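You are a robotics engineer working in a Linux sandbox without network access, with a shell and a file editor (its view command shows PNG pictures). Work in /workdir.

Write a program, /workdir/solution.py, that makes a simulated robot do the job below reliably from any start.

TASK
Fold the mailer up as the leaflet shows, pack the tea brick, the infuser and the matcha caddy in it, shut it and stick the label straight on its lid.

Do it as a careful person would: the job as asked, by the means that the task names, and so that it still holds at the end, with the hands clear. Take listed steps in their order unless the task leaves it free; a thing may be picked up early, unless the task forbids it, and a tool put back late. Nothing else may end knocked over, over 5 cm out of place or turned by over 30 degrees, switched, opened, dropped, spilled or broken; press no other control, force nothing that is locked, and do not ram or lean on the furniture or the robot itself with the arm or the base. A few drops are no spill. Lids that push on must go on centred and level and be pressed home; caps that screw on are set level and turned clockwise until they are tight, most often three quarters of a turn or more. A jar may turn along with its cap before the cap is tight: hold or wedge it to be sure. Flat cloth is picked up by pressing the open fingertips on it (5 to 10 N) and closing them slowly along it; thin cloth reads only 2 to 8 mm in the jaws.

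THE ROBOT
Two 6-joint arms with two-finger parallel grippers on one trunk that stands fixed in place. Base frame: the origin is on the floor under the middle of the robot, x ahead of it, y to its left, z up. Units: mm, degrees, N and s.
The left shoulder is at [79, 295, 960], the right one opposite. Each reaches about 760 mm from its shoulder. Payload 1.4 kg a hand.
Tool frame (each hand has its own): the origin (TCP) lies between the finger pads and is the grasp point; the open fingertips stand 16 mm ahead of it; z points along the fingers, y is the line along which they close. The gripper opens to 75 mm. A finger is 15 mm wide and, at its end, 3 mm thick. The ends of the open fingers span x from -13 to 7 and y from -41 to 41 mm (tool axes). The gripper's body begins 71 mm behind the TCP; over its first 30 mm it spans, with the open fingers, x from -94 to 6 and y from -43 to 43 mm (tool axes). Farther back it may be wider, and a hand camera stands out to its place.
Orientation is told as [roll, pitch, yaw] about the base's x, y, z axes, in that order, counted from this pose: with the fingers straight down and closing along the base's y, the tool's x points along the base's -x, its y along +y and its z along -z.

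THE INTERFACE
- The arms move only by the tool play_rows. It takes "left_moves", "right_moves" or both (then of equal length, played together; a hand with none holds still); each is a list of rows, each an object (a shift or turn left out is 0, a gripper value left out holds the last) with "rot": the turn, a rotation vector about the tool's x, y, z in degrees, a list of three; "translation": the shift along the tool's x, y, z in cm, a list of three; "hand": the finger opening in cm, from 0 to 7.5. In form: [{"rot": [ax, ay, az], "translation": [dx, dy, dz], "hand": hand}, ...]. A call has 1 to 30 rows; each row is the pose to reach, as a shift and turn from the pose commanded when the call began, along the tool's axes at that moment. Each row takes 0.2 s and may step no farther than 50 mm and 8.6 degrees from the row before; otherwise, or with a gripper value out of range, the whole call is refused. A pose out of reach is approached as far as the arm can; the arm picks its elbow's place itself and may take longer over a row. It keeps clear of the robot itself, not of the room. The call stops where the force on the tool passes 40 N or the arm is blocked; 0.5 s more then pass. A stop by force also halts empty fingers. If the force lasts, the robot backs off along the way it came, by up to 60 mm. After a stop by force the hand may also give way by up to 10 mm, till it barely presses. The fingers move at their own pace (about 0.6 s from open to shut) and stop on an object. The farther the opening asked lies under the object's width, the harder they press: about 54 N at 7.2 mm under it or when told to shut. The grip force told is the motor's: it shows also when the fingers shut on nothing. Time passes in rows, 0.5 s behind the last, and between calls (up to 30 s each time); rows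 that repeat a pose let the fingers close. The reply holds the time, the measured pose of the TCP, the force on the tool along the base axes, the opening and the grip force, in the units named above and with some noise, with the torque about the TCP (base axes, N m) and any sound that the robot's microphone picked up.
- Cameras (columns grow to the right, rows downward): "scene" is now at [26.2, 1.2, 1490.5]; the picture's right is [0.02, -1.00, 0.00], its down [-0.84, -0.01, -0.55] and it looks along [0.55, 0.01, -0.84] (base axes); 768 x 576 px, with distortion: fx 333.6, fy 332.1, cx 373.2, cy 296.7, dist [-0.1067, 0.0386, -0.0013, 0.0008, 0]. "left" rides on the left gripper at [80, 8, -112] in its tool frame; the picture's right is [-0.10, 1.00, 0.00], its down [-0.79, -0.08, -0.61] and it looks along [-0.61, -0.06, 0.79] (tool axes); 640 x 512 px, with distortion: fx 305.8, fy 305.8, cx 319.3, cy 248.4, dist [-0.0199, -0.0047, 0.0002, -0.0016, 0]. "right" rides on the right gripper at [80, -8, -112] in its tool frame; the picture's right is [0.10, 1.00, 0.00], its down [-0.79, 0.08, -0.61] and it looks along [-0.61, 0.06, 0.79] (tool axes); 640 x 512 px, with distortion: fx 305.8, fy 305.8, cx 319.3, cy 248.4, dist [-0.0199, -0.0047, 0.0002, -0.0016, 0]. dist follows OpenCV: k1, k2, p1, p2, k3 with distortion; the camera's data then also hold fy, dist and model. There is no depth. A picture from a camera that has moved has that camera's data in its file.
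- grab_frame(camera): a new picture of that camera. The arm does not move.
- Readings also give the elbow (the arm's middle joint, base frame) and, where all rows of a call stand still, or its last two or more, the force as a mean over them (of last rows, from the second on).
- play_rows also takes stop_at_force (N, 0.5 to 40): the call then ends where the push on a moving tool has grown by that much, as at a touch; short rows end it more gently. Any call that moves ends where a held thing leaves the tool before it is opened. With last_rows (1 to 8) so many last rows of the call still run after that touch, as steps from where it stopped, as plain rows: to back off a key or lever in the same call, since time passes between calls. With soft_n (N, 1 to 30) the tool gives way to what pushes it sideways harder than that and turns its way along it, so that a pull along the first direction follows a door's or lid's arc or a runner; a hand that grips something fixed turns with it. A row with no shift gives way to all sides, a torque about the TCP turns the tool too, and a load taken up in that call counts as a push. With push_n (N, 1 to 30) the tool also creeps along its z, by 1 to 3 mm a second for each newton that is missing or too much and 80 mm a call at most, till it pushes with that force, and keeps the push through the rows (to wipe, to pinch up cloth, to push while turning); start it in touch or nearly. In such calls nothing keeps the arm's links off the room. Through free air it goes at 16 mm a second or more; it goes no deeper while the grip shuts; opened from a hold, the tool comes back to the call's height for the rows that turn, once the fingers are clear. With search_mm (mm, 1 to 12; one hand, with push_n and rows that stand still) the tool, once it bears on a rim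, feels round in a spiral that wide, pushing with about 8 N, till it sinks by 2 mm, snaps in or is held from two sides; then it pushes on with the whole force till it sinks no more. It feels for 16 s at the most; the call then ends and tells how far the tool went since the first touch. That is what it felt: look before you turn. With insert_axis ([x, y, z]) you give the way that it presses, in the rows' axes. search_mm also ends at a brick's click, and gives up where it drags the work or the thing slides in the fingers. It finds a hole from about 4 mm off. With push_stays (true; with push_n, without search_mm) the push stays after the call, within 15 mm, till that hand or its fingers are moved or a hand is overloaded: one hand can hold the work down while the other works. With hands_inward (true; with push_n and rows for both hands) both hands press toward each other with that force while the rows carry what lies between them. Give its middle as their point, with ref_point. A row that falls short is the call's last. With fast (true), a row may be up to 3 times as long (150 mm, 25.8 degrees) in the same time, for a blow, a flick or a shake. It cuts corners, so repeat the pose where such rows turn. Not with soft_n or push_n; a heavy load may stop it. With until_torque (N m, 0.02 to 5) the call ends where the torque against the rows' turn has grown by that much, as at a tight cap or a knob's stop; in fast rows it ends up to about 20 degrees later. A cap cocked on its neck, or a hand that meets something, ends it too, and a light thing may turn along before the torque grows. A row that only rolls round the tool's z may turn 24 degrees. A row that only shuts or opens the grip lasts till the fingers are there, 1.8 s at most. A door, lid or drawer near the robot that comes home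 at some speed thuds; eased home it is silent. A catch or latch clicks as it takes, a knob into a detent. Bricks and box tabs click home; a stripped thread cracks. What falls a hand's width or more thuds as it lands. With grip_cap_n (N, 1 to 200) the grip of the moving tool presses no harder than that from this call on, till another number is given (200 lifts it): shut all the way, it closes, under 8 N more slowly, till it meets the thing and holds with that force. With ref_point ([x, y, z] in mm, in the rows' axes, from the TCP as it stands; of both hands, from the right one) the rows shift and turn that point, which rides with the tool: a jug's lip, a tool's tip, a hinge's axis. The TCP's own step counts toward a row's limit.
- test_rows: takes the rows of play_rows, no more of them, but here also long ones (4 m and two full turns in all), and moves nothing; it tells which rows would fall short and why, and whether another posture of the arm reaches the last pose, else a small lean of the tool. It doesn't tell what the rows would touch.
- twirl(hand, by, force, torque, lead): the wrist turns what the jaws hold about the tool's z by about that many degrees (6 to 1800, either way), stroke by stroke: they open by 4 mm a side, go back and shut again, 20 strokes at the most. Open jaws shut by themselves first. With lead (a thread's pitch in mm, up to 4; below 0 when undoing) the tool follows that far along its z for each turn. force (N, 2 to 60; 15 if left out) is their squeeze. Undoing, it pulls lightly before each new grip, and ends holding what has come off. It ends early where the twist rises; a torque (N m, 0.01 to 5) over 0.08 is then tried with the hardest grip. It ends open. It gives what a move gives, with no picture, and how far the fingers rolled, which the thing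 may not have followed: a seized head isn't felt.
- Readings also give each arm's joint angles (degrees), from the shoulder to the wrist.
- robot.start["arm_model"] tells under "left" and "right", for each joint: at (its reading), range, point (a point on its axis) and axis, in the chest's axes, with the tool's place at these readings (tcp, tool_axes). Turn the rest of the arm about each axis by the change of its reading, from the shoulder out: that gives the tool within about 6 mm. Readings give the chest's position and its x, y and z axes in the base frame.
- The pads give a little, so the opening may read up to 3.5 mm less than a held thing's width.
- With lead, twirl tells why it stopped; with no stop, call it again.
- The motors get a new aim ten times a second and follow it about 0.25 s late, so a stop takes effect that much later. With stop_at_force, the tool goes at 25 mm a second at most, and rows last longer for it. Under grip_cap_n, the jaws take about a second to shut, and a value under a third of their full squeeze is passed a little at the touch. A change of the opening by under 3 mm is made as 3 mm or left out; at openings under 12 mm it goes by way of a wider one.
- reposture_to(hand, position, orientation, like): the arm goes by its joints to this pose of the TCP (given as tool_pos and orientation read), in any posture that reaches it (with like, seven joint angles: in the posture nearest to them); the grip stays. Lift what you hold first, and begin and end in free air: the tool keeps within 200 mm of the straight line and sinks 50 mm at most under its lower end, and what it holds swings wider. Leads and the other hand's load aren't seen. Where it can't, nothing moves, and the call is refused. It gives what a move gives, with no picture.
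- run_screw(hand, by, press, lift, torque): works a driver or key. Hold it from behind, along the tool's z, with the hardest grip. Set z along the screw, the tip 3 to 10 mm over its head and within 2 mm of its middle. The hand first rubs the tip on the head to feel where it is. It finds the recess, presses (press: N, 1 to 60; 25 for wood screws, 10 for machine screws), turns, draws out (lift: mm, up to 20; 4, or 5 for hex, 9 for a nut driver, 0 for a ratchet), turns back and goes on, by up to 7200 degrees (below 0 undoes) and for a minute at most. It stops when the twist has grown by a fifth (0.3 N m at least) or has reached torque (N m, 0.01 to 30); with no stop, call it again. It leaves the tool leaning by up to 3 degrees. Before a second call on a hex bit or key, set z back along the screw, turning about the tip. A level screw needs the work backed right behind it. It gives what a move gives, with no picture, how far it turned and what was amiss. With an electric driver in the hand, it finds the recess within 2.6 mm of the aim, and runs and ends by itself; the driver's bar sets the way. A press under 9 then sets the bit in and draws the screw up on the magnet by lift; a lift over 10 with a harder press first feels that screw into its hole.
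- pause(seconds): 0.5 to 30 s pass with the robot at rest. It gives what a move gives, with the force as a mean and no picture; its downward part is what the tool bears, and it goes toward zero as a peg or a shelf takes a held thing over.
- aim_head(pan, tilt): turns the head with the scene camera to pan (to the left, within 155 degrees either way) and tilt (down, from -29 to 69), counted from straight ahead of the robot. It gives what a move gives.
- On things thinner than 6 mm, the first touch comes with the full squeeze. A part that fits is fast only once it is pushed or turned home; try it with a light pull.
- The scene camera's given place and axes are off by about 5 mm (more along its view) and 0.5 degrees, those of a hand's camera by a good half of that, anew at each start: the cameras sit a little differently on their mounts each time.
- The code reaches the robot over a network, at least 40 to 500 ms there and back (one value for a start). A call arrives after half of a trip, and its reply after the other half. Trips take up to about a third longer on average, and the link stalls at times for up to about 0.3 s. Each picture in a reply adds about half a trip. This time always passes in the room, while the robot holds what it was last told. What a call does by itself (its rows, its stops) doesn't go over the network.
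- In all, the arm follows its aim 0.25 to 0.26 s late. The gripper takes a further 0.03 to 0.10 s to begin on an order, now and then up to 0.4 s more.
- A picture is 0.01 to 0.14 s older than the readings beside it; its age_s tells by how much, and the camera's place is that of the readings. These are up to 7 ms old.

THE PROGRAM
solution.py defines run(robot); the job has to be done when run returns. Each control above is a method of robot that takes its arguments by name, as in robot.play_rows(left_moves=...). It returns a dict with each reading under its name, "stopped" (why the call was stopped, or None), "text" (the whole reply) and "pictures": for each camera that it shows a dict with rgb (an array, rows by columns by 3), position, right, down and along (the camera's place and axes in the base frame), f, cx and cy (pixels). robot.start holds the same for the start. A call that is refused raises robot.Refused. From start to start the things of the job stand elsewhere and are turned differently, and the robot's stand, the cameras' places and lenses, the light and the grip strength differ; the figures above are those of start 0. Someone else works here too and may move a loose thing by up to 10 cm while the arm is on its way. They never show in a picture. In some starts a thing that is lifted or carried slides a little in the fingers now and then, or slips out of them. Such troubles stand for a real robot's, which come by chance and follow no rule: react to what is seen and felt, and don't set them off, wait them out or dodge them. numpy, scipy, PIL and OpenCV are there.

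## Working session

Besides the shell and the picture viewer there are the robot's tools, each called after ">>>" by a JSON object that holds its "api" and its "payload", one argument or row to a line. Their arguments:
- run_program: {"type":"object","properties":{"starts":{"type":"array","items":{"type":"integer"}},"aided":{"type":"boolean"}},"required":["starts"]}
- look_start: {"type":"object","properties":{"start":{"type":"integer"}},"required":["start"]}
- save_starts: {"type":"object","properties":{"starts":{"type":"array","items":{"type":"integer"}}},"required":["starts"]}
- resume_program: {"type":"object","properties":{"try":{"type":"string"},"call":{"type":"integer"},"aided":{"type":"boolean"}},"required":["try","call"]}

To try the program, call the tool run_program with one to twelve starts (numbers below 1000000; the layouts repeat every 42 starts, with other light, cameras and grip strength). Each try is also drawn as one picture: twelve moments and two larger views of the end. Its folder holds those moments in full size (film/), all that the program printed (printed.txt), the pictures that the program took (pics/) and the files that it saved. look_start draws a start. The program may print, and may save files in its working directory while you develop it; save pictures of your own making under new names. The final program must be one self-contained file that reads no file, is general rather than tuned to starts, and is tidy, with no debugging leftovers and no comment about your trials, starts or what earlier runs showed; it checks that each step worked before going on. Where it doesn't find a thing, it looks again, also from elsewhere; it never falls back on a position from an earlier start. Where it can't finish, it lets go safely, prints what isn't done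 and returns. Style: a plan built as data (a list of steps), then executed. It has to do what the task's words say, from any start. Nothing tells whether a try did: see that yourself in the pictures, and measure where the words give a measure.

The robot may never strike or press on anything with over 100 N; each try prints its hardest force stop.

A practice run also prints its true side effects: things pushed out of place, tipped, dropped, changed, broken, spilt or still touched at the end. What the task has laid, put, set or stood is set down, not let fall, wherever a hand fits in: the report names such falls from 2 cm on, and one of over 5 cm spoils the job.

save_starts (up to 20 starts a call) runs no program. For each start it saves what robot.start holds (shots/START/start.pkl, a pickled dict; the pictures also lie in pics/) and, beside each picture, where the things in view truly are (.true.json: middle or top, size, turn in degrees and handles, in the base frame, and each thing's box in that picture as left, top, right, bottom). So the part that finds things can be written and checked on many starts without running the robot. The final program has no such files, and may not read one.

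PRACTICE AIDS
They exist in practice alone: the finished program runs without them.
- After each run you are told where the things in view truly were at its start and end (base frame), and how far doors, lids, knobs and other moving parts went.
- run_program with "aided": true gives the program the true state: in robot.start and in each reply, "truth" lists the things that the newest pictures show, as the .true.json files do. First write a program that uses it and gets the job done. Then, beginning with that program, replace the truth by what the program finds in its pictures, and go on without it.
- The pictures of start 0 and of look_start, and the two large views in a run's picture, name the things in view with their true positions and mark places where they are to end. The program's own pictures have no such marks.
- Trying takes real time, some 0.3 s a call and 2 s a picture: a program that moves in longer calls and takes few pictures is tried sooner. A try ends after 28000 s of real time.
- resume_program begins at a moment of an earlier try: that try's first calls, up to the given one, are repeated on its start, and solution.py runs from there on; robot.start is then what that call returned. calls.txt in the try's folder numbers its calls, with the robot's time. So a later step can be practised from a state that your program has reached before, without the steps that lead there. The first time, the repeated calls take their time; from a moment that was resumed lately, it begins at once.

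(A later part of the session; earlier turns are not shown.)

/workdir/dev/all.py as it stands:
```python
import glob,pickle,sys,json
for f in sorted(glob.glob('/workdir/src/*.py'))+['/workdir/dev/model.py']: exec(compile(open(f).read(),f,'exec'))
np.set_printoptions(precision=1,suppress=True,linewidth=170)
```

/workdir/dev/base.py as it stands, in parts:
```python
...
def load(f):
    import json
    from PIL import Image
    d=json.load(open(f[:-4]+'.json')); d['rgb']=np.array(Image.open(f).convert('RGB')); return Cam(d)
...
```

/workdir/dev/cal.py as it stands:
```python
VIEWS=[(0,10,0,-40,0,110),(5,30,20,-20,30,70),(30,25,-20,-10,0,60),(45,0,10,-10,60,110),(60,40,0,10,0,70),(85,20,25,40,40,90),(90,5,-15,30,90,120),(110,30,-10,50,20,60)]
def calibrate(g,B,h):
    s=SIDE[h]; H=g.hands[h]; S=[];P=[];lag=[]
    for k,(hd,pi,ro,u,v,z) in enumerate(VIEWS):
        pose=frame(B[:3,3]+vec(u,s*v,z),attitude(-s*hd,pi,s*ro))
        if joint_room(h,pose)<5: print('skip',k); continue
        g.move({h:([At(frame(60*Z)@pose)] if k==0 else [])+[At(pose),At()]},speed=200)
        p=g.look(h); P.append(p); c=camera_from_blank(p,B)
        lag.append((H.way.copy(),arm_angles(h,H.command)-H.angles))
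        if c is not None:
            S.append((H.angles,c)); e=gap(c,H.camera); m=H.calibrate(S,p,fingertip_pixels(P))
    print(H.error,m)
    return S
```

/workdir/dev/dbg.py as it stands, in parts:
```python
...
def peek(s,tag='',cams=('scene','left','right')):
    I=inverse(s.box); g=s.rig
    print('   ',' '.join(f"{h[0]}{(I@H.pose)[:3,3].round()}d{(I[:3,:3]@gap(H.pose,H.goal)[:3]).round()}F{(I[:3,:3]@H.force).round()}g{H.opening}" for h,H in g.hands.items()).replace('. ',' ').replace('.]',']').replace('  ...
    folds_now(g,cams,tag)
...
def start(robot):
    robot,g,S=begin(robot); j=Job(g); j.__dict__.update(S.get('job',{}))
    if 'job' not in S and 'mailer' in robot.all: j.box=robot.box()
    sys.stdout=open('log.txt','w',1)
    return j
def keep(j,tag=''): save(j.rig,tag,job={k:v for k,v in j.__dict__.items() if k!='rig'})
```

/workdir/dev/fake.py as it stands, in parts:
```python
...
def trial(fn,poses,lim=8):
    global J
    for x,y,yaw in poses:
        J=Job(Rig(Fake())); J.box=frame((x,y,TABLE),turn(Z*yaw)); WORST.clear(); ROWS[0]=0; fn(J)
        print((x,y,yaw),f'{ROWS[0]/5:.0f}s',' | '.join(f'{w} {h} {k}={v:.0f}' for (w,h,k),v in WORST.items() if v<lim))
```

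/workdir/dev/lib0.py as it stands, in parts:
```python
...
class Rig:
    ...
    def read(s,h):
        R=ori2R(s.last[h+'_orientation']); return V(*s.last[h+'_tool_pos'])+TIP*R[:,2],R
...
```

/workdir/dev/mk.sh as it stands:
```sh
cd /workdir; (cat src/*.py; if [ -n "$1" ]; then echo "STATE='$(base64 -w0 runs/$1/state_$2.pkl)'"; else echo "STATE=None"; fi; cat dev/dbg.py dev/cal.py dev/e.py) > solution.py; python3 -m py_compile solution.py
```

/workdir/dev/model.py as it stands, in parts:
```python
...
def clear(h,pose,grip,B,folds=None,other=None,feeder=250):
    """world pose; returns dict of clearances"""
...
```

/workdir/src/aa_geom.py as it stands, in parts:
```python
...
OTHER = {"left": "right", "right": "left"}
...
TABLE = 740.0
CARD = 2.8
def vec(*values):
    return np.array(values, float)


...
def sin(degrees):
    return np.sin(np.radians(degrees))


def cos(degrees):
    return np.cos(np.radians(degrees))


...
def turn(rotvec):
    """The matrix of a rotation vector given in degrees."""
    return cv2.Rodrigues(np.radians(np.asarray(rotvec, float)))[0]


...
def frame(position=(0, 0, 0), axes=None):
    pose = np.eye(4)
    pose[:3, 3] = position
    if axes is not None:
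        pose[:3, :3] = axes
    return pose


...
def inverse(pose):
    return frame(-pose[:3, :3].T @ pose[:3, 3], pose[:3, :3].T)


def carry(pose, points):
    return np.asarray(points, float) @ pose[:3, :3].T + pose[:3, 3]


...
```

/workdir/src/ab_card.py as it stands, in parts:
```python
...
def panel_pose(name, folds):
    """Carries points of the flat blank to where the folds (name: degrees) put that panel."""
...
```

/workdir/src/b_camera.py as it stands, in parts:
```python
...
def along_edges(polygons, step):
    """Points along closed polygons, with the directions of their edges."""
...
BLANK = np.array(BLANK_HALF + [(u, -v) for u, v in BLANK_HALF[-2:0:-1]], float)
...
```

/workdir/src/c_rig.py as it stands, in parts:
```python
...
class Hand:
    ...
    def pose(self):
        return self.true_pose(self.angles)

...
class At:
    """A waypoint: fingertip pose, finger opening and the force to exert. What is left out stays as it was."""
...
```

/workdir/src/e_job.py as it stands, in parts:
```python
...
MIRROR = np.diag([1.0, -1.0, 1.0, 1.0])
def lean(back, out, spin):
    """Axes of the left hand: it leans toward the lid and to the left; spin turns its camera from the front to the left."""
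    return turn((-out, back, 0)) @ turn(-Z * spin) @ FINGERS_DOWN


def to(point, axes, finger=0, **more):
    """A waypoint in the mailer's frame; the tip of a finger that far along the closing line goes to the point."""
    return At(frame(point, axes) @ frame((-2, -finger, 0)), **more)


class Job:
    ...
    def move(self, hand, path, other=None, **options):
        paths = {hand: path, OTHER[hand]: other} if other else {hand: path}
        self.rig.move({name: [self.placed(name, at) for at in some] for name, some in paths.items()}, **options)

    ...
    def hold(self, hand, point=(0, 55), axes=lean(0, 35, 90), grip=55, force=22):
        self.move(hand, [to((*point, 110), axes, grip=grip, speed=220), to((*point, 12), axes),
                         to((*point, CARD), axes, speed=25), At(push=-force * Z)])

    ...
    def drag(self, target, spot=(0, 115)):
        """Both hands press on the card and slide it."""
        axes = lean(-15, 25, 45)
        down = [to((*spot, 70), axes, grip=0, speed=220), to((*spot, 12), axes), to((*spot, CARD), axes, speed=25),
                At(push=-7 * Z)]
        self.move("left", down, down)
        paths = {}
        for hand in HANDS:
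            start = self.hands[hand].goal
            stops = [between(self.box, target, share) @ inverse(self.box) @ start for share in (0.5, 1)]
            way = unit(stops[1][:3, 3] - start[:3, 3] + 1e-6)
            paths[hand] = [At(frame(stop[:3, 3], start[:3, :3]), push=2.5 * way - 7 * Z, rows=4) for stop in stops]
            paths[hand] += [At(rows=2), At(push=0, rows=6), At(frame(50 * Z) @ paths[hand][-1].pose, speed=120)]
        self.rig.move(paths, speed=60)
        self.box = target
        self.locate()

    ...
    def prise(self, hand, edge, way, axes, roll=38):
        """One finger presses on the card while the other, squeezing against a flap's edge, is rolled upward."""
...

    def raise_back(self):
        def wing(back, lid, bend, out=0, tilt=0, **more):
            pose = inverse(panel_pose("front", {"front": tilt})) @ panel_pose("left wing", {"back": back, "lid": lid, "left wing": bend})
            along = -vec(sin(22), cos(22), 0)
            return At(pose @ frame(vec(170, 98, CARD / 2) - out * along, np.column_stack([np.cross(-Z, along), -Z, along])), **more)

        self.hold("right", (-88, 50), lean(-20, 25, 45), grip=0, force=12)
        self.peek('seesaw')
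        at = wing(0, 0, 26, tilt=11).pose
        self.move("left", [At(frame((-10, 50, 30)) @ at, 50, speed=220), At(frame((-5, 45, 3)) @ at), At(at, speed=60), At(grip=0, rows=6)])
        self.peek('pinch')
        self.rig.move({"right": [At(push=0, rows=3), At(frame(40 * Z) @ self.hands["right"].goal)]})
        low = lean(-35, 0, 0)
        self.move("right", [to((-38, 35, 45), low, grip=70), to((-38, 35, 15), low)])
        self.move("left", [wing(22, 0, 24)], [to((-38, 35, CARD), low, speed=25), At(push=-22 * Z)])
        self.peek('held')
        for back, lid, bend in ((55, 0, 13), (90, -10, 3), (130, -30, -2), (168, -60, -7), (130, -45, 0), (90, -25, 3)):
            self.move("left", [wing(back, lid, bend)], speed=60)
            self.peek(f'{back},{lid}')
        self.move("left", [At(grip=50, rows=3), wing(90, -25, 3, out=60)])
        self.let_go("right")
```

>>> {"api": "resume_program", "payload": {
  "try": "006_start1",
  "call": 31,
  "aided": true
}}

```text
start 1: the program crashed; ended at 81 s after 17 calls; force stops 0; side effects: none; picture: runs/027_start1/film.png
truly, at the start (base frame, mm): mailer middle [392.0, -33.0, 741.0], turned -89.0 degrees; tea brick middle [466.0, 345.0, 755.0], turned -75.0 degrees; mailer inside top [396.0, -33.0, 743.0], turned -89.0 degrees; infuser middle [546.0, 365.0, 757.0], turned -79.0 degrees; matcha caddy middle [386.0, 338.0, 757.0], turned -79.0 degrees; label middle [458.0, -340.0, 815.0], turned -92.0 degrees; label feeder middle [498.0, -341.0, 777.0], turned -92.0 degrees; mailer right inner wall middle [396.0, -215.0, 741.0], turned to 0.0 degrees (shut 90.0, open 0.0); mailer right wall top middle [395.0, -185.0, 741.0], turned to 0.0 degrees (shut 90.0, open 0.0); order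 tray middle [470.0, 349.0, 744.0], turned -79.0 degrees; mailer right front ear middle [313.0, -149.0, 741.0], turned to -0.0 degrees (shut 90.0, open 0.0); mailer right outer wall middle [395.0, -154.0, 741.0], turned to -0.0 degrees (shut 90.0, open 0.0); mailer right back ear middle [476.0, -146.0, 741.0], turned to 0.0 degrees (shut 90.0, open 0.0); mailer front wall middle [309.0, -35.0, 741.0], turned to 0.0 degrees (shut 90.0, open 0.0)
truly, at the end (base frame, mm): mailer middle [409.0, -29.0, 742.0], turned -75.0 degrees; tea brick middle [466.0, 345.0, 755.0], turned -75.0 degrees; mailer inside top [413.0, -28.0, 743.0], turned -75.0 degrees; infuser middle [546.0, 365.0, 757.0], turned -79.0 degrees; matcha caddy middle [386.0, 338.0, 757.0], turned -79.0 degrees; label middle [458.0, -340.0, 815.0], turned -92.0 degrees; label feeder middle [498.0, -341.0, 777.0], turned -92.0 degrees; order tray middle [470.0, 349.0, 744.0], turned -79.0 degrees; mailer right inner wall middle [456.0, -206.0, 742.0], turned to -0.0 degrees (shut 90.0, open 0.0); mailer left inner wall middle [363.0, 147.0, 742.0], turned to -0.0 degrees (shut 90.0, open 0.0); mailer right front ear middle [361.0, -160.0, 750.0], turned to 0.1 degrees (shut 90.0, open 0.0); mailer right wall top middle [448.0, -176.0, 742.0], turned to 0.5 degrees (shut 90.0, open 0.0); mailer left wall top middle [371.0, 117.0, 742.0], turned to 0.1 degrees (shut 90.0, open 0.0); mailer right outer wall middle [440.0, -146.0, 742.0], turned to 0.1 degrees (shut 90.0, open 0.0); mailer left outer wall middle [379.0, 88.0, 742.0], turned to 0.3 degrees (shut 90.0, open 0.0); mailer left back ear middle [459.0, 102.0, 742.0], turned to 0.0 degrees (shut 90.0, open 0.0)
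truly, parts that move: mailer right inner wall turns from 90 (shut) to 0 (open) degrees: 0 at the start, 0 to 0 on the way, -0 at the end; mailer right wall top turns from 90 (shut) to 0 (open) degrees: 0 at the start, 0 to 0.6 on the way, 0.5 at the end; mailer right front ear turns from 90 (shut) to 0 (open) degrees: -0 at the start, -0 to 0.1 on the way, 0.1 at the end; mailer right outer wall turns from 90 (shut) to 0 (open) degrees: -0 at the start, -0 to 0.1 on the way, 0.1 at the end; mailer right back ear turns from 90 (shut) to 0 (open) degrees: 0 at the start, 0 to 0.1 on the way, 0.1 at the end; mailer front wall turns from 90 (shut) to 0 (open) degrees: 0 at the start, 0 to 45.5 on the way, 18.3 at the end; mailer left inner wall turns from 90 (shut) to 0 (open) degrees: 0 at the start, 0 to 0 on the way, -0 at the end; mailer left wall top turns from 90 (shut) to 0 (open) degrees: 0 at the start, 0 to 0.2 on the way, 0.1 at the end
Traceback (most recent call last):
  File "solution.py", line 704, in run
    j.prise('left',(-110,30),(-1,0),lean(0,20,90)); j.locate(); keep(j,'prised')
                                                                ~~~~^^^^^^^^^^^^
  File "solution.py", line 687, in keep
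    def keep(j,tag=''): save(j.rig,tag,job={k:v for k,v in j.__dict__.items() if k!='rig'})
                        ~~~~^^^^^^^^^^^^^^^^^^^^^^^^^^^^^^^^^^^^^^^^^^^^^^^^^^^^^^^^^^^^^^^
  File "solution.py", line 649, in save
    pickle.dump(dict(n=g.robot.n,hands={h:H.__dict__ for h,H in g.hands.items()},all=g.robot.all,**more),open(f'state_{g.robot.n}.pkl','wb')); print('SAVED',g.robot.n,tag,f"t={g.reply['t']:.0f} real={time.time()-g.robot.t0:.0f}")
    ~~~~~~~~~~~^^^^^^^^^^^^^^^^^^^^^^^^^^^^^^^^^^^^^^^^^^^^^^^^^^^^^^^^^^^^^^^^^^^^^^^^^^^^^^^^^^^^^^^^^^^^^^^^^^^^^^^^^^^^^^^^^^^^^^^^^^^^^^
_pickle.PicklingError: Can't pickle <class '<run_path>.Hand'>: import of module '<run_path>' failed
```

```bash
cd /workdir && dev/l | cut -c1-220
```

```text
== runs/027_start1
33 locate  [392.0, -33.0, 741.0] 1.0 0 
37 locate  [407.0, -31.0, 742.0] 15.0 0 
    l[-82 31 -1]d[-4 3 -3]F[-1 -0 18]g75.0 r[-104 -278 154]d[-2 -3 4]F[ 3 -0 0]g0.0
38 down  [407.0, -31.0, 742.0] 15.0 0 ?
    l[-84 36 -6]d[-7 8 -8]F[-0 -2 25]g75.0 r[-104 -278 154]d[-3 -3 4]F[ 2 -1 0]g0.0
39 pressed  [407.0, -31.0, 742.0] 15.0 0 ?
    l[-82 36 -4]d[-7 8 -8]F[-6 -1 24]g67.2 r[-104 -278 154]d[-3 -3 4]F[ 2 -0 0]g0.0
40 pinched  [407.0, -31.0, 742.0] 15.0 0 ?
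    l[-70 31 17]d[-6 3 -4]F[-6 -1 27]g59.2 r[-105 -278 154]d[-3 -3 4]F[ 3 -0 0]g0.0
44 prise f=43 [405.0, -31.0, 741.0] 15.0 0 
48 locate f=43? [409.0, -29.0, 742.0] 15.0 0 
```

```bash
cd /workdir && sed -i "s/if k!='rig'})/if k not in('rig','hands')})/" dev/dbg.py && sed -i 's/push=2.5 \* way - 7 \* Z/push=4 * way - 7 * Z/' src/e_job.py && cat >> dev/dbg.py <<'E'
def run(robot):
    j=start(robot)
    try: go(j)
    except BaseException: print(''.join(traceback.format_exception(*sys.exc_info(),limit=-3)))
E
cat > dev/e.py <<'E'
def go(j):
    j.locate()
    j.drag(frame((415,-33,TABLE),turn(Z*22)))
    j.prise('left',(-110,30),(-1,0),lean(0,20,90)); j.locate(); keep(j,'prised')
    j.raise_back(); j.locate(); keep(j,'back')
E
sh dev/mk.sh 006_start1 31
```

```text
(no output)
```

>>> {"api": "resume_program", "payload": {
  "try": "006_start1",
  "call": 31,
  "aided": true
}}

```text
start 1: the program ran to its end; ended at 97 s after 28 calls; force stops 0; side effects: to box is still touched; to box left dust is still touched; picture: runs/028_start1/film.png
truly, at the start (base frame, mm): mailer middle [392.0, -33.0, 741.0], turned -89.0 degrees; tea brick middle [466.0, 345.0, 755.0], turned -75.0 degrees; mailer inside top [396.0, -33.0, 743.0], turned -89.0 degrees; infuser middle [546.0, 365.0, 757.0], turned -79.0 degrees; matcha caddy middle [386.0, 338.0, 757.0], turned -79.0 degrees; label middle [458.0, -340.0, 815.0], turned -92.0 degrees; label feeder middle [498.0, -341.0, 777.0], turned -92.0 degrees; mailer right inner wall middle [396.0, -215.0, 741.0], turned to 0.0 degrees (shut 90.0, open 0.0); mailer right wall top middle [395.0, -185.0, 741.0], turned to 0.0 degrees (shut 90.0, open 0.0); order tray middle [470.0, 349.0, 744.0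], turned -79.0 degrees; mailer right front ear middle [313.0, -149.0, 741.0], turned to -0.0 degrees (shut 90.0, open 0.0); mailer right outer wall middle [395.0, -154.0, 741.0], turned to -0.0 degrees (shut 90.0, open 0.0); mailer right back ear middle [476.0, -146.0, 741.0], turned to 0.0 degrees (shut 90.0, open 0.0); mailer front wall middle [309.0, -35.0, 741.0], turned to 0.0 degrees (shut 90.0, open 0.0)
truly, at the end (base frame, mm): mailer middle [407.0, -28.0, 744.0], turned -72.0 degrees; tea brick middle [466.0, 345.0, 755.0], turned -75.0 degrees; mailer inside top [411.0, -27.0, 745.0], turned -72.0 degrees; infuser middle [546.0, 365.0, 757.0], turned -79.0 degrees; matcha caddy middle [386.0, 338.0, 757.0], turned -79.0 degrees; label middle [458.0, -340.0, 815.0], turned -92.0 degrees; mailer left lid wing middle [526.0, 116.0, 783.0], turned to 24.3 degrees (shut 90.0, open 0.0); mailer front wall middle [329.0, -54.0, 747.0], turned to 14.8 degrees (shut 90.0, open 0.0); mailer right front ear middle [366.0, -162.0, 747.0], turned to 0.6 degrees (shut 90.0, open 0.0); mailer left back ear middle [449.0, 106.0, 751.0], turned to 0.1 degrees (shut 90.0, open 0.0); mailer right outer wall middle [445.0, -143.0, 744.0], turned to 1.2 degrees (shut 90.0, open 0.0); mailer lid middle [559.0, 22.0, 775.0], turned to 9.1 degrees (shut 90.0, open 0.0); mailer right wall top middle [454.0, -172.0, 745.0], turned to 0.4 degrees (shut 90.0, open 0.0); mailer back wall middle [486.0, -2.0, 751.0], turned to 8.5 degrees (shut 90.0, open 0.0); mailer tuck flap middle [629.0, 45.0, 802.0], turned to -0.0 degrees (shut 90.0, open 0.0); mailer right back ear middle [520.0, -111.0, 751.0], turned to 0.1 degrees (shut 90.0, open 0.0)
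truly, parts that move: mailer right inner wall turns from 90 (shut) to 0 (open) degrees: 0 at the start, 0 to 0 on the way, -0 at the end; mailer right wall top turns from 90 (shut) to 0 (open) degrees: 0 at the start, 0 to 0.5 on the way, 0.4 at the end; mailer right front ear turns from 90 (shut) to 0 (open) degrees: -0 at the start, -0 to 0.6 on the way, 0.6 at the end; mailer right outer wall turns from 90 (shut) to 0 (open) degrees: -0 at the start, -0 to 1.3 on the way, 1.2 at the end; mailer right back ear turns from 90 (shut) to 0 (open) degrees: 0 at the start, 0 to 0.1 on the way, 0.1 at the end; mailer front wall turns from 90 (shut) to 0 (open) degrees: 0 at the start, 0 to 45.7 on the way, 14.8 at the end; mailer left inner wall turns from 90 (shut) to 0 (open) degrees: 0 at the start, 0 to 0 on the way, -0 at the end; mailer left wall top turns from 90 (shut) to 0 (open) degrees: 0 at the start, 0 to 0.2 on the way, 0.2 at the end
```

```bash
cd /workdir && dev/l | cut -c1-220
```

```text
== runs/028_start1
33 locate  [392.0, -33.0, 741.0] 1.0 0 
37 locate  [409.0, -30.0, 742.0] 18.0 0 
    l[-82 32 -1]d[-4 4 -3]F[-1 -1 18]g75.0 r[-121 -274 154]d[-3 -4 4]F[ 3 -0 -0]g0.0
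38 down  [409.0, -30.0, 742.0] 18.0 0 ?
    l[-85 36 -5]d[-7 8 -8]F[ 1 -4 26]g75.0 r[-121 -274 154]d[-3 -4 4]F[ 2 -1 0]g0.0
39 pressed  [409.0, -30.0, 742.0] 18.0 0 ?
    l[-83 38 -5]d[-8 9 -9]F[-6 -1 24]g67.3 r[-121 -274 154]d[-3 -4 4]F[2 0 0]g0.0
40 pinched  [409.0, -30.0, 742.0] 18.0 0 ?
    l[-70 32 16]d[-7 4 -5]F[-6 -1 28]g59.8 r[-121 -274 154]d[-3 -4 4]F[ 3 -0 0]g0.0
44 prise f=46 [406.0, -31.0, 741.0] 18.0 0 
48 locate f=46? [409.0, -29.0, 742.0] 18.0 0 
SAVED 48 prised t=80 real=65
    l[ 72 323 150]d[-2 1 0]F[3 0 0]g74.6 r[-90 -49  4]d[-4 -0 0]F[-2 -2 17]g0.0
52 seesaw f=11 [410.0, -27.0, 752.0] 18.0 11 
    l[164 98 54]d[-0 2 3]F[-2 2 2]g2.0 r[-90 -49  4]d[-3 -0 0]F[-2 -2 17]g0.0
56 pinch f=10 lw=26 [410.0, -27.0, 751.0] 18.0 10 
   NOTE 59 ["right hand out of reach, approached as far as the arm can: row 9 (row 9: the arm would meet the robot's body; short by 19.0 mm and 3.0 degrees)"]
Traceback (most recent call last):
  File "solution.py", line 545, in move
    self.rig.move({name: [self.placed(name, at) for at in some] for name, some in paths.items()}, **options)
    ~~~~~~~~~~~~~^^^^^^^^^^^^^^^^^^^^^^^^^^^^^^^^^^^^^^^^^^^^^^^^^^^^^^^^^^^^^^^^^^^^^^^^^^^^^^^^^^^^^^^^^^^
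  File "solution.py", line 469, in move
    self.play({name: some[first:first + 30] for name, some in rows.items()}, options)
    ~~~~~~~~~^^^^^^^^^^^^^^^^^^^^^^^^^^^^^^^^^^^^^^^^^^^^^^^^^^^^^^^^^^^^^^^^^^^^^^^^
  File "solution.py", line 499, in play
    raise Trouble(self.reply["stopped"] or [l for l in self.reply["text"].split("\n") if "out of reach" in l][0])
<run_path>.Trouble: right hand out of reach, approached as far as the arm can: row 9 (row 9: the arm would meet the robot's body; short by 19.0 mm and 3.0 degrees)
```

View /workdir/runs/028_start1/film.png

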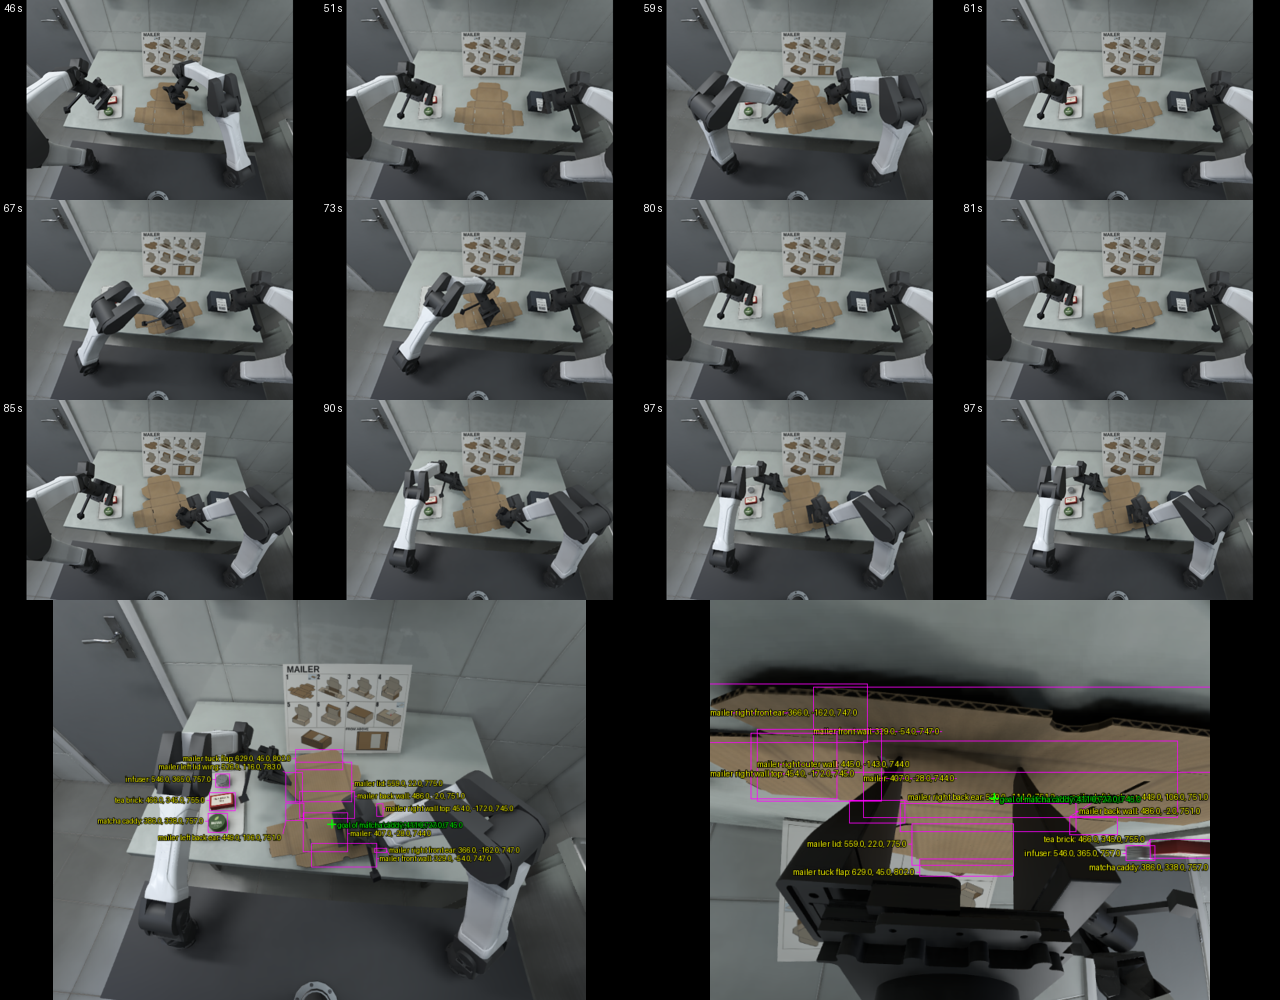

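```bash
cd /workdir && cat > dev/room.py <<'E'
exec(open('/workdir/dev/all.py').read())
def things(k):
    T={}
    for f in glob.glob(f'/workdir/shots/{k}/pics/*.true.json'): T.update({t['name']:t for t in json.load(open(f))['things']})
    return T
def rect(t):
    a,b=t['size'][:2]; return carry(frame(t['centre'],turn(Z*t['yaw'])),[(a/2,b/2,0),(-a/2,b/2,0),(-a/2,-b/2,0),(a/2,-b/2,0)])[:,:2]
if __name__=='__main__':
  for k in range(20):
    T=things(k); m=T.get('mailer'); o=[]
    for n in ('order tray','label feeder'):
        if n in T: r=rect(T[n]); o.append(f"{n[-4:]} x{r[:,0].min():.0f}..{r[:,0].max():.0f} y{r[:,1].min():.0f}..{r[:,1].max():.0f} yaw{T[n]['yaw']+90:.0f}")
    rs=[np.float32(rect(T[n])) for n in ('order tray','label feeder') if n in T]
    P=along_edges([BLANK],8)[0]
    ok=[y for y in range(-200,201,5) if all(cv2.pointPolygonTest(r,(float(p[0]+410),float(p[1]+y)),True)<-5 for r in rs for p in P)]
    print(k,m and (m['centre'][:2],m['yaw']+90),' | '.join(o),'free',ok[:1],ok[-1:])
E
python3 dev/room.py
```

```text
0 ([475.0, 54.0], -7.0) tray x354..630 y264..444 yaw7 free [-200] [50]
1 ([392.0, -33.0], 1.0) tray x328..612 y251..447 yaw11 | eder x437..559 y-403..-279 yaw-2 free [-65] [35]
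2 ([456.0, -72.0], -17.0) tray x349..639 y195..407 yaw195 | eder x495..629 y-443..-307 yaw-8 free [-170] [-20]
3 ([284.0, -55.0], 19.0)  free [-200] [200]
4 ([442.0, -27.0], -5.0) tray x400..676 y235..415 yaw-7 | eder x402..566 y-411..-247 yaw32 free [-60] [45]
5 ([302.0, 72.0], -30.0) tray x245..533 y270..474 yaw-13 free [-200] [65]
6 ([332.0, 151.0], -6.0)  free [-200] [200]
7 ([458.0, 55.0], -21.0) tray x387..659 y337..509 yaw-5 free [-200] [140]
8 ([405.0, 65.0], 15.0) tray x369..641 y350..522 yaw185 | eder x423..569 y-285..-137 yaw16 free [-200] [135]
9 ([401.0, 38.0], 3.0)  free [-200] [200]
10 ([396.0, -19.0], -14.0) tray x356..520 y240..508 yaw267 | eder x355..513 y-394..-236 yaw25 free [-25] [30]
11 ([457.0, 84.0], -11.0) tray x339..637 y305..541 yaw158 free [-200] [140]
12 ([367.0, 49.0], 28.0)  free [-200] [200]
13 ([327.0, 62.0], -13.0)  free [-200] [200]
14 ([350.0, -131.0], 1.0) tray x220..518 y137..413 yaw37 free [-200] [-40]
15 ([384.0, 51.0], -3.0) tray x352..650 y262..540 yaw-38 | eder x370..522 y-334..-180 yaw-20 free [-200] [125]
16 ([342.0, 9.0], -18.0) tray x259..541 y212..404 yaw10 free [-200] [10]
17 ([326.0, -70.0], 7.0)  free [-200] [200]
18 ([313.0, 32.0], 8.0)  free [-200] [200]
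19 ([311.0, -13.0], -4.0)  free [-200] [200]
```

```bash
cd /workdir && cat > dev/s1.py <<'E'
exec(open('/workdir/dev/all.py').read())
def world(h,B,pose): 
    M=np.eye(4) if h=='left' else MIRROR
    return B@M@pose@M
res=[]
for grip in (0,60):
 for pt in ((-38,55),(-38,80),(-40,110)):
  for back in range(-50,-9,10):
   for out in range(0,51,10):
    for spin in range(0,121,30):
        p=to((*pt,CARD),lean(back,out,spin)).pose
        if grip and abs(p[2,1])>0.1: continue
        w=99;why=''
        for y,yaw in ((-60,20),(120,20)):
            B=frame((415,y,TABLE),turn(Z*yaw))
            o=clear('right',world('right',B,p),grip,B,dict(back=168,lid=-60,front=18),feeder=270)
            o={k:v for k,v in o.items() if not(k.startswith(('base/f','right outer/f','front/f','right front ear/f')) and v>-3)}
            k=min(o,key=o.get)
            if o[k]<w: w=o[k];why=(k,y)
        res.append((round(w),grip,pt,back,out,spin,why))
for r in sorted(res,reverse=True)[:15]: print(r)
E
python3 dev/s1.py
```

```text
(24, 0, (-40, 110), -40, 0, 90, ('lid/slide', 120))
(23, 0, (-38, 80), -40, 20, 90, ('feeder', 120))
(23, 0, (-38, 80), -40, 0, 90, ('lid/slide', 120))
(23, 0, (-38, 55), -40, 0, 90, ('lid/slide', -60))
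(22, 0, (-38, 80), -40, 10, 90, ('right wing/slide', -60))
(22, 0, (-38, 55), -40, 10, 90, ('lid/slide', -60))
(22, 0, (-40, 110), -40, 10, 90, ('feeder', -60))
(18, 0, (-38, 55), -40, 20, 90, ('right front ear/slide', -60))
(15, 0, (-38, 80), -50, 20, 90, ('table', -60))
(15, 0, (-38, 80), -50, 10, 90, ('plate', -60))
(15, 0, (-40, 110), -30, 0, 90, ('right wing/body', -60))
(14, 0, (-38, 55), -30, 0, 120, ('J6', -60))
(14, 0, (-40, 110), -30, 10, 90, ('lid/slide', -60))
(14, 0, (-40, 110), -50, 0, 90, ('plate', -60))
(13, 0, (-38, 80), -30, 0, 90, ('lid/slide', -60))
```

```bash
cd /workdir && python3 - <<'E'
s=open('src/e_job.py').read()
s=s.replace('lean(-20, 25, 45), grip=0, force=12','lean(-18, 15, 90), grip=0, force=10').replace('low = lean(-35, 0, 0)','low = lean(-38, 10, 90)').replace('low, grip=70)','low)').replace('At(push=-22 * Z)])\n        self.peek(\'held\')','At(push=-18 * Z)])\n        self.peek(\'held\')')
open('src/e_job.py','w').write(s)
E
cat > dev/e.py <<'E'
def go(j):
    j.raise_back(); j.locate(); keep(j,'back')
E
python3 - <<'E'
exec(open('/workdir/dev/fake.py').read())
trial(lambda j:j.raise_back(),[(409,-29,18),(415,120,20),(415,-60,20)])
E
sh dev/mk.sh 028_start1 48
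```

```text
(409, -29, 18) 29s raise_back:111 l tray=8
(415, 120, 20) 29s raise_back:103 l J4=-8 | raise_back:103 l J3=-51 | raise_back:108 l J3=-33
(415, -60, 20) 29s 
```

>>> {"api": "resume_program", "payload": {
  "try": "028_start1",
  "call": 48,
  "aided": true
}}

```text
start 1: the program ran to its end; ended at 120 s after 42 calls; force stops 0; side effects: none; picture: runs/029_start1/film.png
truly, at the start (base frame, mm): mailer middle [392.0, -33.0, 741.0], turned -89.0 degrees; tea brick middle [466.0, 345.0, 755.0], turned -75.0 degrees; mailer inside top [396.0, -33.0, 743.0], turned -89.0 degrees; infuser middle [546.0, 365.0, 757.0], turned -79.0 degrees; matcha caddy middle [386.0, 338.0, 757.0], turned -79.0 degrees; label middle [458.0, -340.0, 815.0], turned -92.0 degrees; label feeder middle [498.0, -341.0, 777.0], turned -92.0 degrees; mailer right inner wall middle [396.0, -215.0, 741.0], turned to 0.0 degrees (shut 90.0, open 0.0); mailer right wall top middle [395.0, -185.0, 741.0], turned to 0.0 degrees (shut 90.0, open 0.0); order tray middle [470.0, 349.0, 744.0], turned -79.0 degrees; mailer right front ear middle [313.0, -149.0, 741.0], turned to -0.0 degrees (shut 90.0, open 0.0); mailer right outer wall middle [395.0, -154.0, 741.0], turned to -0.0 degrees (shut 90.0, open 0.0); mailer right back ear middle [476.0, -146.0, 741.0], turned to 0.0 degrees (shut 90.0, open 0.0); mailer front wall middle [309.0, -35.0, 741.0], turned to 0.0 degrees (shut 90.0, open 0.0)
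truly, at the end (base frame, mm): mailer middle [414.0, -33.0, 741.0], turned -75.0 degrees; tea brick middle [466.0, 345.0, 755.0], turned -75.0 degrees; mailer inside top [418.0, -32.0, 743.0], turned -75.0 degrees; infuser middle [546.0, 365.0, 757.0], turned -79.0 degrees; matcha caddy middle [386.0, 338.0, 757.0], turned -79.0 degrees; label middle [458.0, -340.0, 815.0], turned -92.0 degrees; label feeder middle [498.0, -341.0, 777.0], turned -92.0 degrees; order tray middle [470.0, 349.0, 744.0], turned -79.0 degrees; mailer right inner wall middle [461.0, -209.0, 743.0], turned to -0.0 degrees (shut 90.0, open 0.0); mailer right front ear middle [365.0, -164.0, 748.0], turned to 0.6 degrees (shut 90.0, open 0.0); mailer right wall top middle [453.0, -179.0, 742.0], turned to 0.4 degrees (shut 90.0, open 0.0); mailer left inner wall middle [368.0, 144.0, 742.0], turned to -0.0 degrees (shut 90.0, open 0.0); mailer right outer wall middle [445.0, -150.0, 742.0], turned to 0.7 degrees (shut 90.0, open 0.0); mailer left wall top middle [376.0, 114.0, 742.0], turned to 0.2 degrees (shut 90.0, open 0.0); mailer left lid wing middle [503.0, 96.0, 832.0], turned to 11.3 degrees (shut 90.0, open 0.0); mailer left back ear middle [454.0, 96.0, 762.0], turned to 0.1 degrees (shut 90.0, open 0.0)
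truly, parts that move: mailer right inner wall turns from 90 (shut) to 0 (open) degrees: 0 at the start, 0 to 0 on the way, -0 at the end; mailer right wall top turns from 90 (shut) to 0 (open) degrees: 0 at the start, 0 to 0.5 on the way, 0.4 at the end; mailer right front ear turns from 90 (shut) to 0 (open) degrees: -0 at the start, -0 to 0.6 on the way, 0.6 at the end; mailer right outer wall turns from 90 (shut) to 0 (open) degrees: -0 at the start, -0 to 1.4 on the way, 0.7 at the end; mailer right back ear turns from 90 (shut) to 0 (open) degrees: 0 at the start, 0 to 0.1 on the way, 0.1 at the end; mailer front wall turns from 90 (shut) to 0 (open) degrees: 0 at the start, 0 to 45.7 on the way, 14.9 at the end; mailer left inner wall turns from 90 (shut) to 0 (open) degrees: 0 at the start, 0 to 0 on the way, -0 at the end; mailer left wall top turns from 90 (shut) to 0 (open) degrees: 0 at the start, 0 to 0.2 on the way, 0.2 at the end
```

```bash
cd /workdir && dev/l | cut -c1-220
```

```text
== runs/029_start1
    l[ 72 324 150]d[-2 2 0]F[ 5 -2 1]g74.6 r[-92 -48  3]d[-4 0 -1]F[-2 1 16]g0.0
52 seesaw f=11 [409.0, -28.0, 752.0] 18.0 11 
    l[165 97 53]d[0 1 2]F[1 2 1]g2.0 r[-92 -48  3]d[-4 0 -1]F[-0 1 14]g0.0
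56 pinch f=10 lw=26 [410.0, -28.0, 751.0] 18.0 9 
    l[157 99 50]d[-2 2 -0]F[ 7 -1 -3]g2.0 r[-48 -36 -0]d[-10 -3 -4]F[-2 -1 20]g0.0
62 held f=15 b=9 l=9 lw=25 [407.0, -28.0, 743.0] 18.0 2 
    l[123 101 97]d[5 3 0]F[ 7 -1 -3]g2.0 r[-48 -37 -1]d[-10 -4 -4]F[-3 -1 21]g0.0
66 55,0 f=15 b=36 l=14 lw=16 [408.0, -28.0, 744.0] 17.0 3 
    l[ 77 100 121]d[12 2 6]F[ 6 0 -2]g2.0 r[-48 -38 -1]d[-10 -5 -4]F[-0 -1 20]g0.0
70 90,-10 f=15 b=70 l=9 lw=8 [410.0, -29.0, 744.0] 16.0 3 
    l[ 32 100 117]d[22 2 15]F[6 5 0]g2.0 r[-48 -38 -1]d[-10 -5 -4]F[-1 -0 20]g0.0
74 130,-30 f=15 b=98 l=6 lw=6 [411.0, -30.0, 743.0] 15.0 1 
    l[ 16 93 102]d[31 -5 31]F[ 2 12 10]g2.0 r[-47 -43 -1]d[ -9 -10 -5]F[-0 -1 16]g0.0
78 168,-60 f=15 b=113 l=4 lw=5 [418.0, -38.0, 741.0] 11.0 0 
    l[ 50 94 116]d[24 -4 13]F[-2 -1 1]g2.2 r[-48 -42 -2]d[-9 -9 -5]F[-0 -0 18]g0.0
82 130,-45 f=15 b=98 l=-4 lw=8 [415.0, -36.0, 741.0] 13.0 0 
    l[ 93 94 113]d[13 -4 2]F[-3 -2 -1]g2.0 r[-47 -42 -2]d[-9 -9 -5]F[-2 -0 19]g0.0
86 90,-25 f=15 b=74 l=-4 lw=7 [413.0, -34.0, 742.0] 15.0 0 
90 locate f=15? b=74? l=-4? lw=11 [414.0, -33.0, 741.0] 15.0 0 
SAVED 90 back t=119 real=113
```

```bash
cd /workdir && cat >> dev/model.py <<'E'
def world(h,B,pose):
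    M=np.eye(4) if h=='left' else MIRROR
    return B@M@pose@M
def worst(h,pose,grip,boxes,folds=None,skip=(),feeder=260,other=None):
    w=(99,'')
    for x,y,yaw in boxes:
        B=frame((x,y,TABLE),turn(Z*yaw))
        o=clear(h,world(h,B,pose),grip,B,folds,other and (world(OTHER[h],B,other[0]),other[1]),feeder=feeder); folds=None
        o={k:v for k,v in o.items() if not k.startswith(skip)}
        k=min(o,key=o.get); w=min(w,(round(o[k]),f'{k}@{y}'))
    return w
E
cat > dev/s1.py <<'E'
exec(open('/workdir/dev/all.py').read())
def wing(back,bend,phi,flip,tilt=0):
    pose = inverse(panel_pose("front", {"front": tilt})) @ panel_pose("left wing", {"back": back, "left wing": bend})
    along = -vec(sin(phi), cos(phi), 0)
    return pose @ frame(vec(172, 102, CARD / 2), np.column_stack([np.cross(-Z*flip, along), -Z*flip, along]))
for y in (-60,30,120):
  res=[]
  for x in (350,385,415):
   for yaw in (10,20,30):
    for phi in (0,10,20):
     for flip in (1,-1):
        w=[worst('left',wing(b,bend,phi,flip,t),0,[(x,y,yaw)]) for b,bend,t in ((0,24,11),(45,15,0),(90,0,0),(120,-3,0),(148,-8,0))]
        res.append((min(w)[0],x,yaw,phi,flip,' '.join(f'{a}{b.split("@")[0]}' for a,b in w)))
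  print(y)
  for r in sorted(res,reverse=True)[:8]: print(r)
E
python3 dev/s1.py
```

```text
-60
(-8, 415, 10, 10, 1, '25J5 15tray 15tray 10tray -8J4')
(-11, 415, 10, 0, 1, '27tray 3tray -8tray -9tray -11J4')
(-16, 385, 10, 20, 1, '-10J3 27J5 30J5 21J3 -16plate')
(-18, 415, 30, 20, 1, '18tray 35tray 29J3 16J3 -18plate')
(-18, 415, 20, 20, 1, '22tray 31J5 39tray 20J3 -18plate')
(-18, 385, 20, 20, 1, '22tray 32J5 33J3 14J3 -18plate')
(-21, 385, 10, 0, 1, '27tray 3tray -8tray -15J4 -21J4')
(-24, 350, 10, 20, 1, '24J5 27J5 32J5 13J3 -24J4')
30
(7, 415, 10, 10, 1, '10J3 15tray 11J5 10tray 7J4')
(-9, 415, 10, 0, 1, '24J5 3tray -8tray -9tray -2tray')
(-9, 385, 10, 0, 1, '24J5 3tray -8tray -9tray -2tray')
(-10, 385, 10, 10, 1, '23J5 15tray 11J5 10tray -10plate')
(-12, 350, 10, 0, 1, '24J5 3tray -11J4 -11J4 -12plate')
(-23, 350, 10, 10, 1, '23J5 15tray 11J5 10tray -23J4')
(-26, 415, 20, 20, 1, '20J3 25J5 27J5 13J3 -26J4')
(-30, 415, 20, 10, 1, '21tray 15tray 15tray 8J4 -30plate')
120
(8, 415, 20, 10, 1, '21tray 15tray 8J5 10J5 8plate')
(-7, 385, 20, 10, 1, '21tray 15tray 8J5 9J5 -7plate')
(-16, 350, 10, 20, -1, '-16J6 8J6 21J5 17tray -6plate')
(-17, 385, 10, 20, -1, '-17J6 5J6 20J5 17tray 10tray')
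(-19, 415, 10, 20, -1, '-19J4 2J6 19J5 17J5 10tray')
(-20, 385, 20, 20, 1, '-3J4 22J5 18J5 13J3 -20J4')
(-24, 350, 20, 20, -1, '-24J6 -5J6 18J5 17J5 -18plate')
(-27, 385, 20, 20, -1, '-27J6 -10J6 18J5 18J5 -1plate')
```

```bash
cd /workdir && cat > dev/s1.py <<'E'
exec(open('/workdir/dev/all.py').read())
BX=[(415,-60,20),(415,120,20)]
res=[]
for pt in ((-42,80),):
  for back in range(-50,-9,10):
   for out in range(10,61,10):
    for spin in range(0,121,20):
        p=to((*pt,CARD),lean(back,out,spin)).pose
        res.append((worst('right',p,0,BX,dict(back=138,lid=3,front=15),skip=('base/f','right outer/f','front/f','right front ear/f')),pt,back,out,spin))
for r in sorted(res,reverse=True)[:8]: print(r)
for psi,r,v,outs in ((8,96,165,(62,)),(8,96,95,(62,)),(50,110,85,(55,60)),(90,120,70,(50,55,60)),(135,120,60,(30,40,50)),(175,110,50,(20,30,40))):
  res=[]
  for out in outs:
   for yaw in (-10,0,10,20):
    for spin in (-20,0,20,40):
        p=to((55.5+r*cos(psi),v,r*sin(psi)),turn(Z*yaw)@lean(0,out,spin)).pose
        res.append((worst('left',p,0,BX),out,yaw,spin))
  print(psi,sorted(res,reverse=True)[:4],[r for r in res if r[2:]==(0,0)])
E
python3 dev/s1.py
```

```text
((7, 'plate@-60'), (-42, 80), -50, 20, 100)
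((6, 'J6@-60'), (-42, 80), -40, 20, 120)
((5, 'J6@-60'), (-42, 80), -40, 30, 120)
((4, 'plate@-60'), (-42, 80), -50, 10, 100)
((3, 'tuck/body@-60'), (-42, 80), -40, 10, 120)
((2, 'tuck/body@-60'), (-42, 80), -40, 20, 100)
((1, 'tuck/body@-60'), (-42, 80), -40, 10, 100)
((1, 'feeder@-60'), (-42, 80), -40, 40, 120)
8 [((-16, 'tray@-60'), 62, 20, 20), ((-16, 'tray@-60'), 62, 10, 20), ((-16, 'tray@-60'), 62, 0, 20), ((-16, 'tray@-60'), 62, -10, 20)] [((-18, 'tray@-60'), 62, 0, 0)]
8 [((2, 'tray@-60'), 62, 20, 20), ((2, 'table@-60'), 62, 20, 40), ((-1, 'tray@-60'), 62, 10, 20), ((-1, 'tray@-60'), 62, 0, 20)] [((-14, 'tray@-60'), 62, 0, 0)]
50 [((43, 'J5@120'), 55, 20, 40), ((42, 'J5@120'), 55, 20, 20), ((41, 'J5@120'), 55, 20, 0), ((39, 'J5@120'), 60, 20, 40)] [((34, 'J5@120'), 55, 0, 0), ((29, 'J5@120'), 60, 0, 0)]
90 [((49, 'J5@120'), 50, 20, 20), ((49, 'J3@120'), 50, 20, 40), ((46, 'J6@-60'), 50, 20, 0), ((45, 'J5@120'), 55, 20, 20)] [((40, 'J5@120'), 50, 0, 0), ((34, 'J5@120'), 55, 0, 0), ((29, 'J5@120'), 60, 0, 0)]
135 [((57, 'J4@120'), 30, -10, 40), ((57, 'J4@120'), 30, -10, 0), ((56, 'J4@120'), 30, -10, 20), ((53, 'J3@120'), 30, 0, 40)] [((52, 'J3@120'), 30, 0, 0), ((47, 'J3@120'), 40, 0, 0), ((41, 'J5@120'), 50, 0, 0)]
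175 [((54, 'J3@120'), 20, -10, 40), ((54, 'J3@120'), 20, -10, 20), ((53, 'J3@120'), 20, -10, 0), ((50, 'J3@120'), 20, 0, 40)] [((48, 'J3@120'), 20, 0, 0), ((43, 'J3@120'), 30, 0, 0), ((38, 'J3@120'), 40, 0, 0)]
```

```bash
cd /workdir && python3 - <<'E'
s=open('src/e_job.py').read()
a=s.index("    def raise_back(self):")
s=s[:a]+'''    def raise_back(self):
        def arc(angle, radius, v, out, force, **more):
            return to((55.5 + radius * cos(angle), v, radius * sin(angle)), lean(0, out, 0),
                      push=force * vec(-sin(angle), 0, cos(angle)), **more)

        self.hold("right", (-88, 50), lean(-18, 15, 90), grip=0, force=10)
        flat, low = lean(0, 58, 0), lean(-38, 20, 90)
        self.move("left", [to((150, 175, 70), flat, grip=0, speed=220), to((150, 135, 18), flat), to((150, 97, 12), flat, speed=60)])
        self.peek('under')
        self.move("right", [At(push=0, rows=3), to((-88, 50, 35), lean(-18, 15, 90)), to((-40, 45, 35), low),
                            to((-40, 45, CARD), low, speed=40), At(push=-20 * Z)])
        self.peek('held')
        for row in ((30, 100, 88, 58, 1), (55, 110, 78, 57, 1.5), (88, 120, 68, 55, 1.5), (118, 120, 60, 50, 1.5)):
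            self.move("left", [arc(*row)], speed=80)
            self.peek(f'{row}')
        self.move("right", [At(push=0, rows=3), to((-60, 90, 50), low), to((-70, 170, 110), lean(-25, 20, 60))])
        self.peek('left')
        for row in ((140, 120, 60, 42, 1.5), (160, 120, 60, 35, 2), (172, 120, 60, 30, 4), (150, 120, 60, 38, 0), (115, 120, 65, 50, 0), (80, 120, 75, 55, 0)):
            self.move("left", [arc(*row)], speed=80)
            self.peek(f'{row}')
        self.move("left", [arc(75, 140, 170, 50, 0)])
'''
open('src/e_job.py','w').write(s)
E
python3 - <<'E'
exec(open('/workdir/dev/fake.py').read())
trial(lambda j:j.raise_back(),[(409,-29,18),(415,120,20),(415,-60,20)])
E
sh dev/mk.sh 028_start1 48
```

```text
(409, -29, 18) 31s raise_back:101 l tray=-11 | raise_back:107 l tray=4
(415, 120, 20) 31s raise_back:101 l tray=-11 | raise_back:107 l tray=-1
(415, -60, 20) 31s raise_back:101 l tray=-11 | raise_back:107 l tray=-1
```

>>> {"api": "resume_program", "payload": {
  "try": "028_start1",
  "call": 48,
  "aided": true
}}

```text
start 1: the program ran to its end; ended at 95 s after 6 calls; force stops 0; side effects: to box is still touched; picture: runs/030_start1/film.png
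truly, at the start (base frame, mm): mailer middle [392.0, -33.0, 741.0], turned -89.0 degrees; tea brick middle [466.0, 345.0, 755.0], turned -75.0 degrees; mailer inside top [396.0, -33.0, 743.0], turned -89.0 degrees; infuser middle [546.0, 365.0, 757.0], turned -79.0 degrees; matcha caddy middle [386.0, 338.0, 757.0], turned -79.0 degrees; label middle [458.0, -340.0, 815.0], turned -92.0 degrees; label feeder middle [498.0, -341.0, 777.0], turned -92.0 degrees; mailer right inner wall middle [396.0, -215.0, 741.0], turned to 0.0 degrees (shut 90.0, open 0.0); mailer right wall top middle [395.0, -185.0, 741.0], turned to 0.0 degrees (shut 90.0, open 0.0); order tray middle [470.0, 349.0, 744.0], turned -79.0 degrees; mailer right front ear middle [313.0, -149.0, 741.0], turned to -0.0 degrees (shut 90.0, open 0.0); mailer right outer wall middle [395.0, -154.0, 741.0], turned to -0.0 degrees (shut 90.0, open 0.0); mailer right back ear middle [476.0, -146.0, 741.0], turned to 0.0 degrees (shut 90.0, open 0.0); mailer front wall middle [309.0, -35.0, 741.0], turned to 0.0 degrees (shut 90.0, open 0.0)
truly, at the end (base frame, mm): mailer middle [418.0, -32.0, 742.0], turned -77.0 degrees; tea brick middle [466.0, 345.0, 755.0], turned -75.0 degrees; mailer inside top [422.0, -31.0, 743.0], turned -77.0 degrees; infuser middle [546.0, 365.0, 757.0], turned -79.0 degrees; matcha caddy middle [386.0, 338.0, 757.0], turned -79.0 degrees; mailer left lid wing middle [556.0, 105.0, 742.0], turned to 1.1 degrees (shut 90.0, open 0.0); mailer front wall middle [339.0, -51.0, 748.0], turned to 14.8 degrees (shut 90.0, open 0.0); mailer left back ear middle [471.0, 98.0, 742.0], turned to 0.0 degrees (shut 90.0, open 0.0); mailer right front ear middle [366.0, -162.0, 748.0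], turned to 0.4 degrees (shut 90.0, open 0.0); mailer right outer wall middle [446.0, -150.0, 742.0], turned to 0.5 degrees (shut 90.0, open 0.0); mailer right wall top middle [453.0, -180.0, 742.0], turned to 0.5 degrees (shut 90.0, open 0.0); mailer left wall top middle [383.0, 116.0, 742.0], turned to 0.1 degrees (shut 90.0, open 0.0); mailer left outer wall middle [390.0, 86.0, 742.0], turned to 0.2 degrees (shut 90.0, open 0.0); mailer lid middle [578.0, 6.0, 742.0], turned to 0.1 degrees (shut 90.0, open 0.0); mailer right inner wall middle [460.0, -209.0, 743.0], turned to 0.0 degrees (shut 90.0, open 0.0); mailer back wall middle [499.0, -13.0, 742.0], turned to -0.0 degrees (shut 90.0, open 0.0)
truly, parts that move: mailer right inner wall turns from 90 (shut) to 0 (open) degrees: 0 at the start, 0 to 0 on the way, 0 at the end; mailer right wall top turns from 90 (shut) to 0 (open) degrees: 0 at the start, 0 to 0.5 on the way, 0.5 at the end; mailer right front ear turns from 90 (shut) to 0 (open) degrees: -0 at the start, -0 to 0.4 on the way, 0.4 at the end; mailer right outer wall turns from 90 (shut) to 0 (open) degrees: -0 at the start, -0 to 0.8 on the way, 0.5 at the end; mailer right back ear turns from 90 (shut) to 0 (open) degrees: 0 at the start, 0 to 0.1 on the way, 0.1 at the end; mailer front wall turns from 90 (shut) to 0 (open) degrees: 0 at the start, 0 to 14.8 on the way, 14.8 at the end; mailer left inner wall turns from 90 (shut) to 0 (open) degrees: -0 at the start, -0 to -0 on the way, -0 at the end; mailer left wall top turns from 90 (shut) to 0 (open) degrees: 0.2 at the start, 0.1 to 0.2 on the way, 0.1 at the end
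```

```bash
cd /workdir && dev/l | cut -c1-220
```

```text
== runs/030_start1
    l[152 98 12]d[-0 1 -0]F[-4 2 2]g0.0 r[-93 -49  3]d[-4 -0 -1]F[-1 0 15]g0.0
53 under f=11 [409.0, -29.0, 752.0] 18.0 11 
   NOTE 54 ['stops so far: 1', 'stopped in row 18 (right hand): the arm was blocked; the commanded pose is now the measured one']
Traceback (most recent call last):
  File "solution.py", line 545, in move
    self.rig.move({name: [self.placed(name, at) for at in some] for name, some in paths.items()}, **options)
    ~~~~~~~~~~~~~^^^^^^^^^^^^^^^^^^^^^^^^^^^^^^^^^^^^^^^^^^^^^^^^^^^^^^^^^^^^^^^^^^^^^^^^^^^^^^^^^^^^^^^^^^^
  File "solution.py", line 469, in move
    self.play({name: some[first:first + 30] for name, some in rows.items()}, options)
    ~~~~~~~~~^^^^^^^^^^^^^^^^^^^^^^^^^^^^^^^^^^^^^^^^^^^^^^^^^^^^^^^^^^^^^^^^^^^^^^^^
  File "solution.py", line 499, in play
    raise Trouble(self.reply["stopped"] or [l for l in self.reply["text"].split("\n") if "out of reach" in l][0])
<run_path>.Trouble: stopped in row 18 (right hand): the arm was blocked; the commanded pose is now the measured one
```

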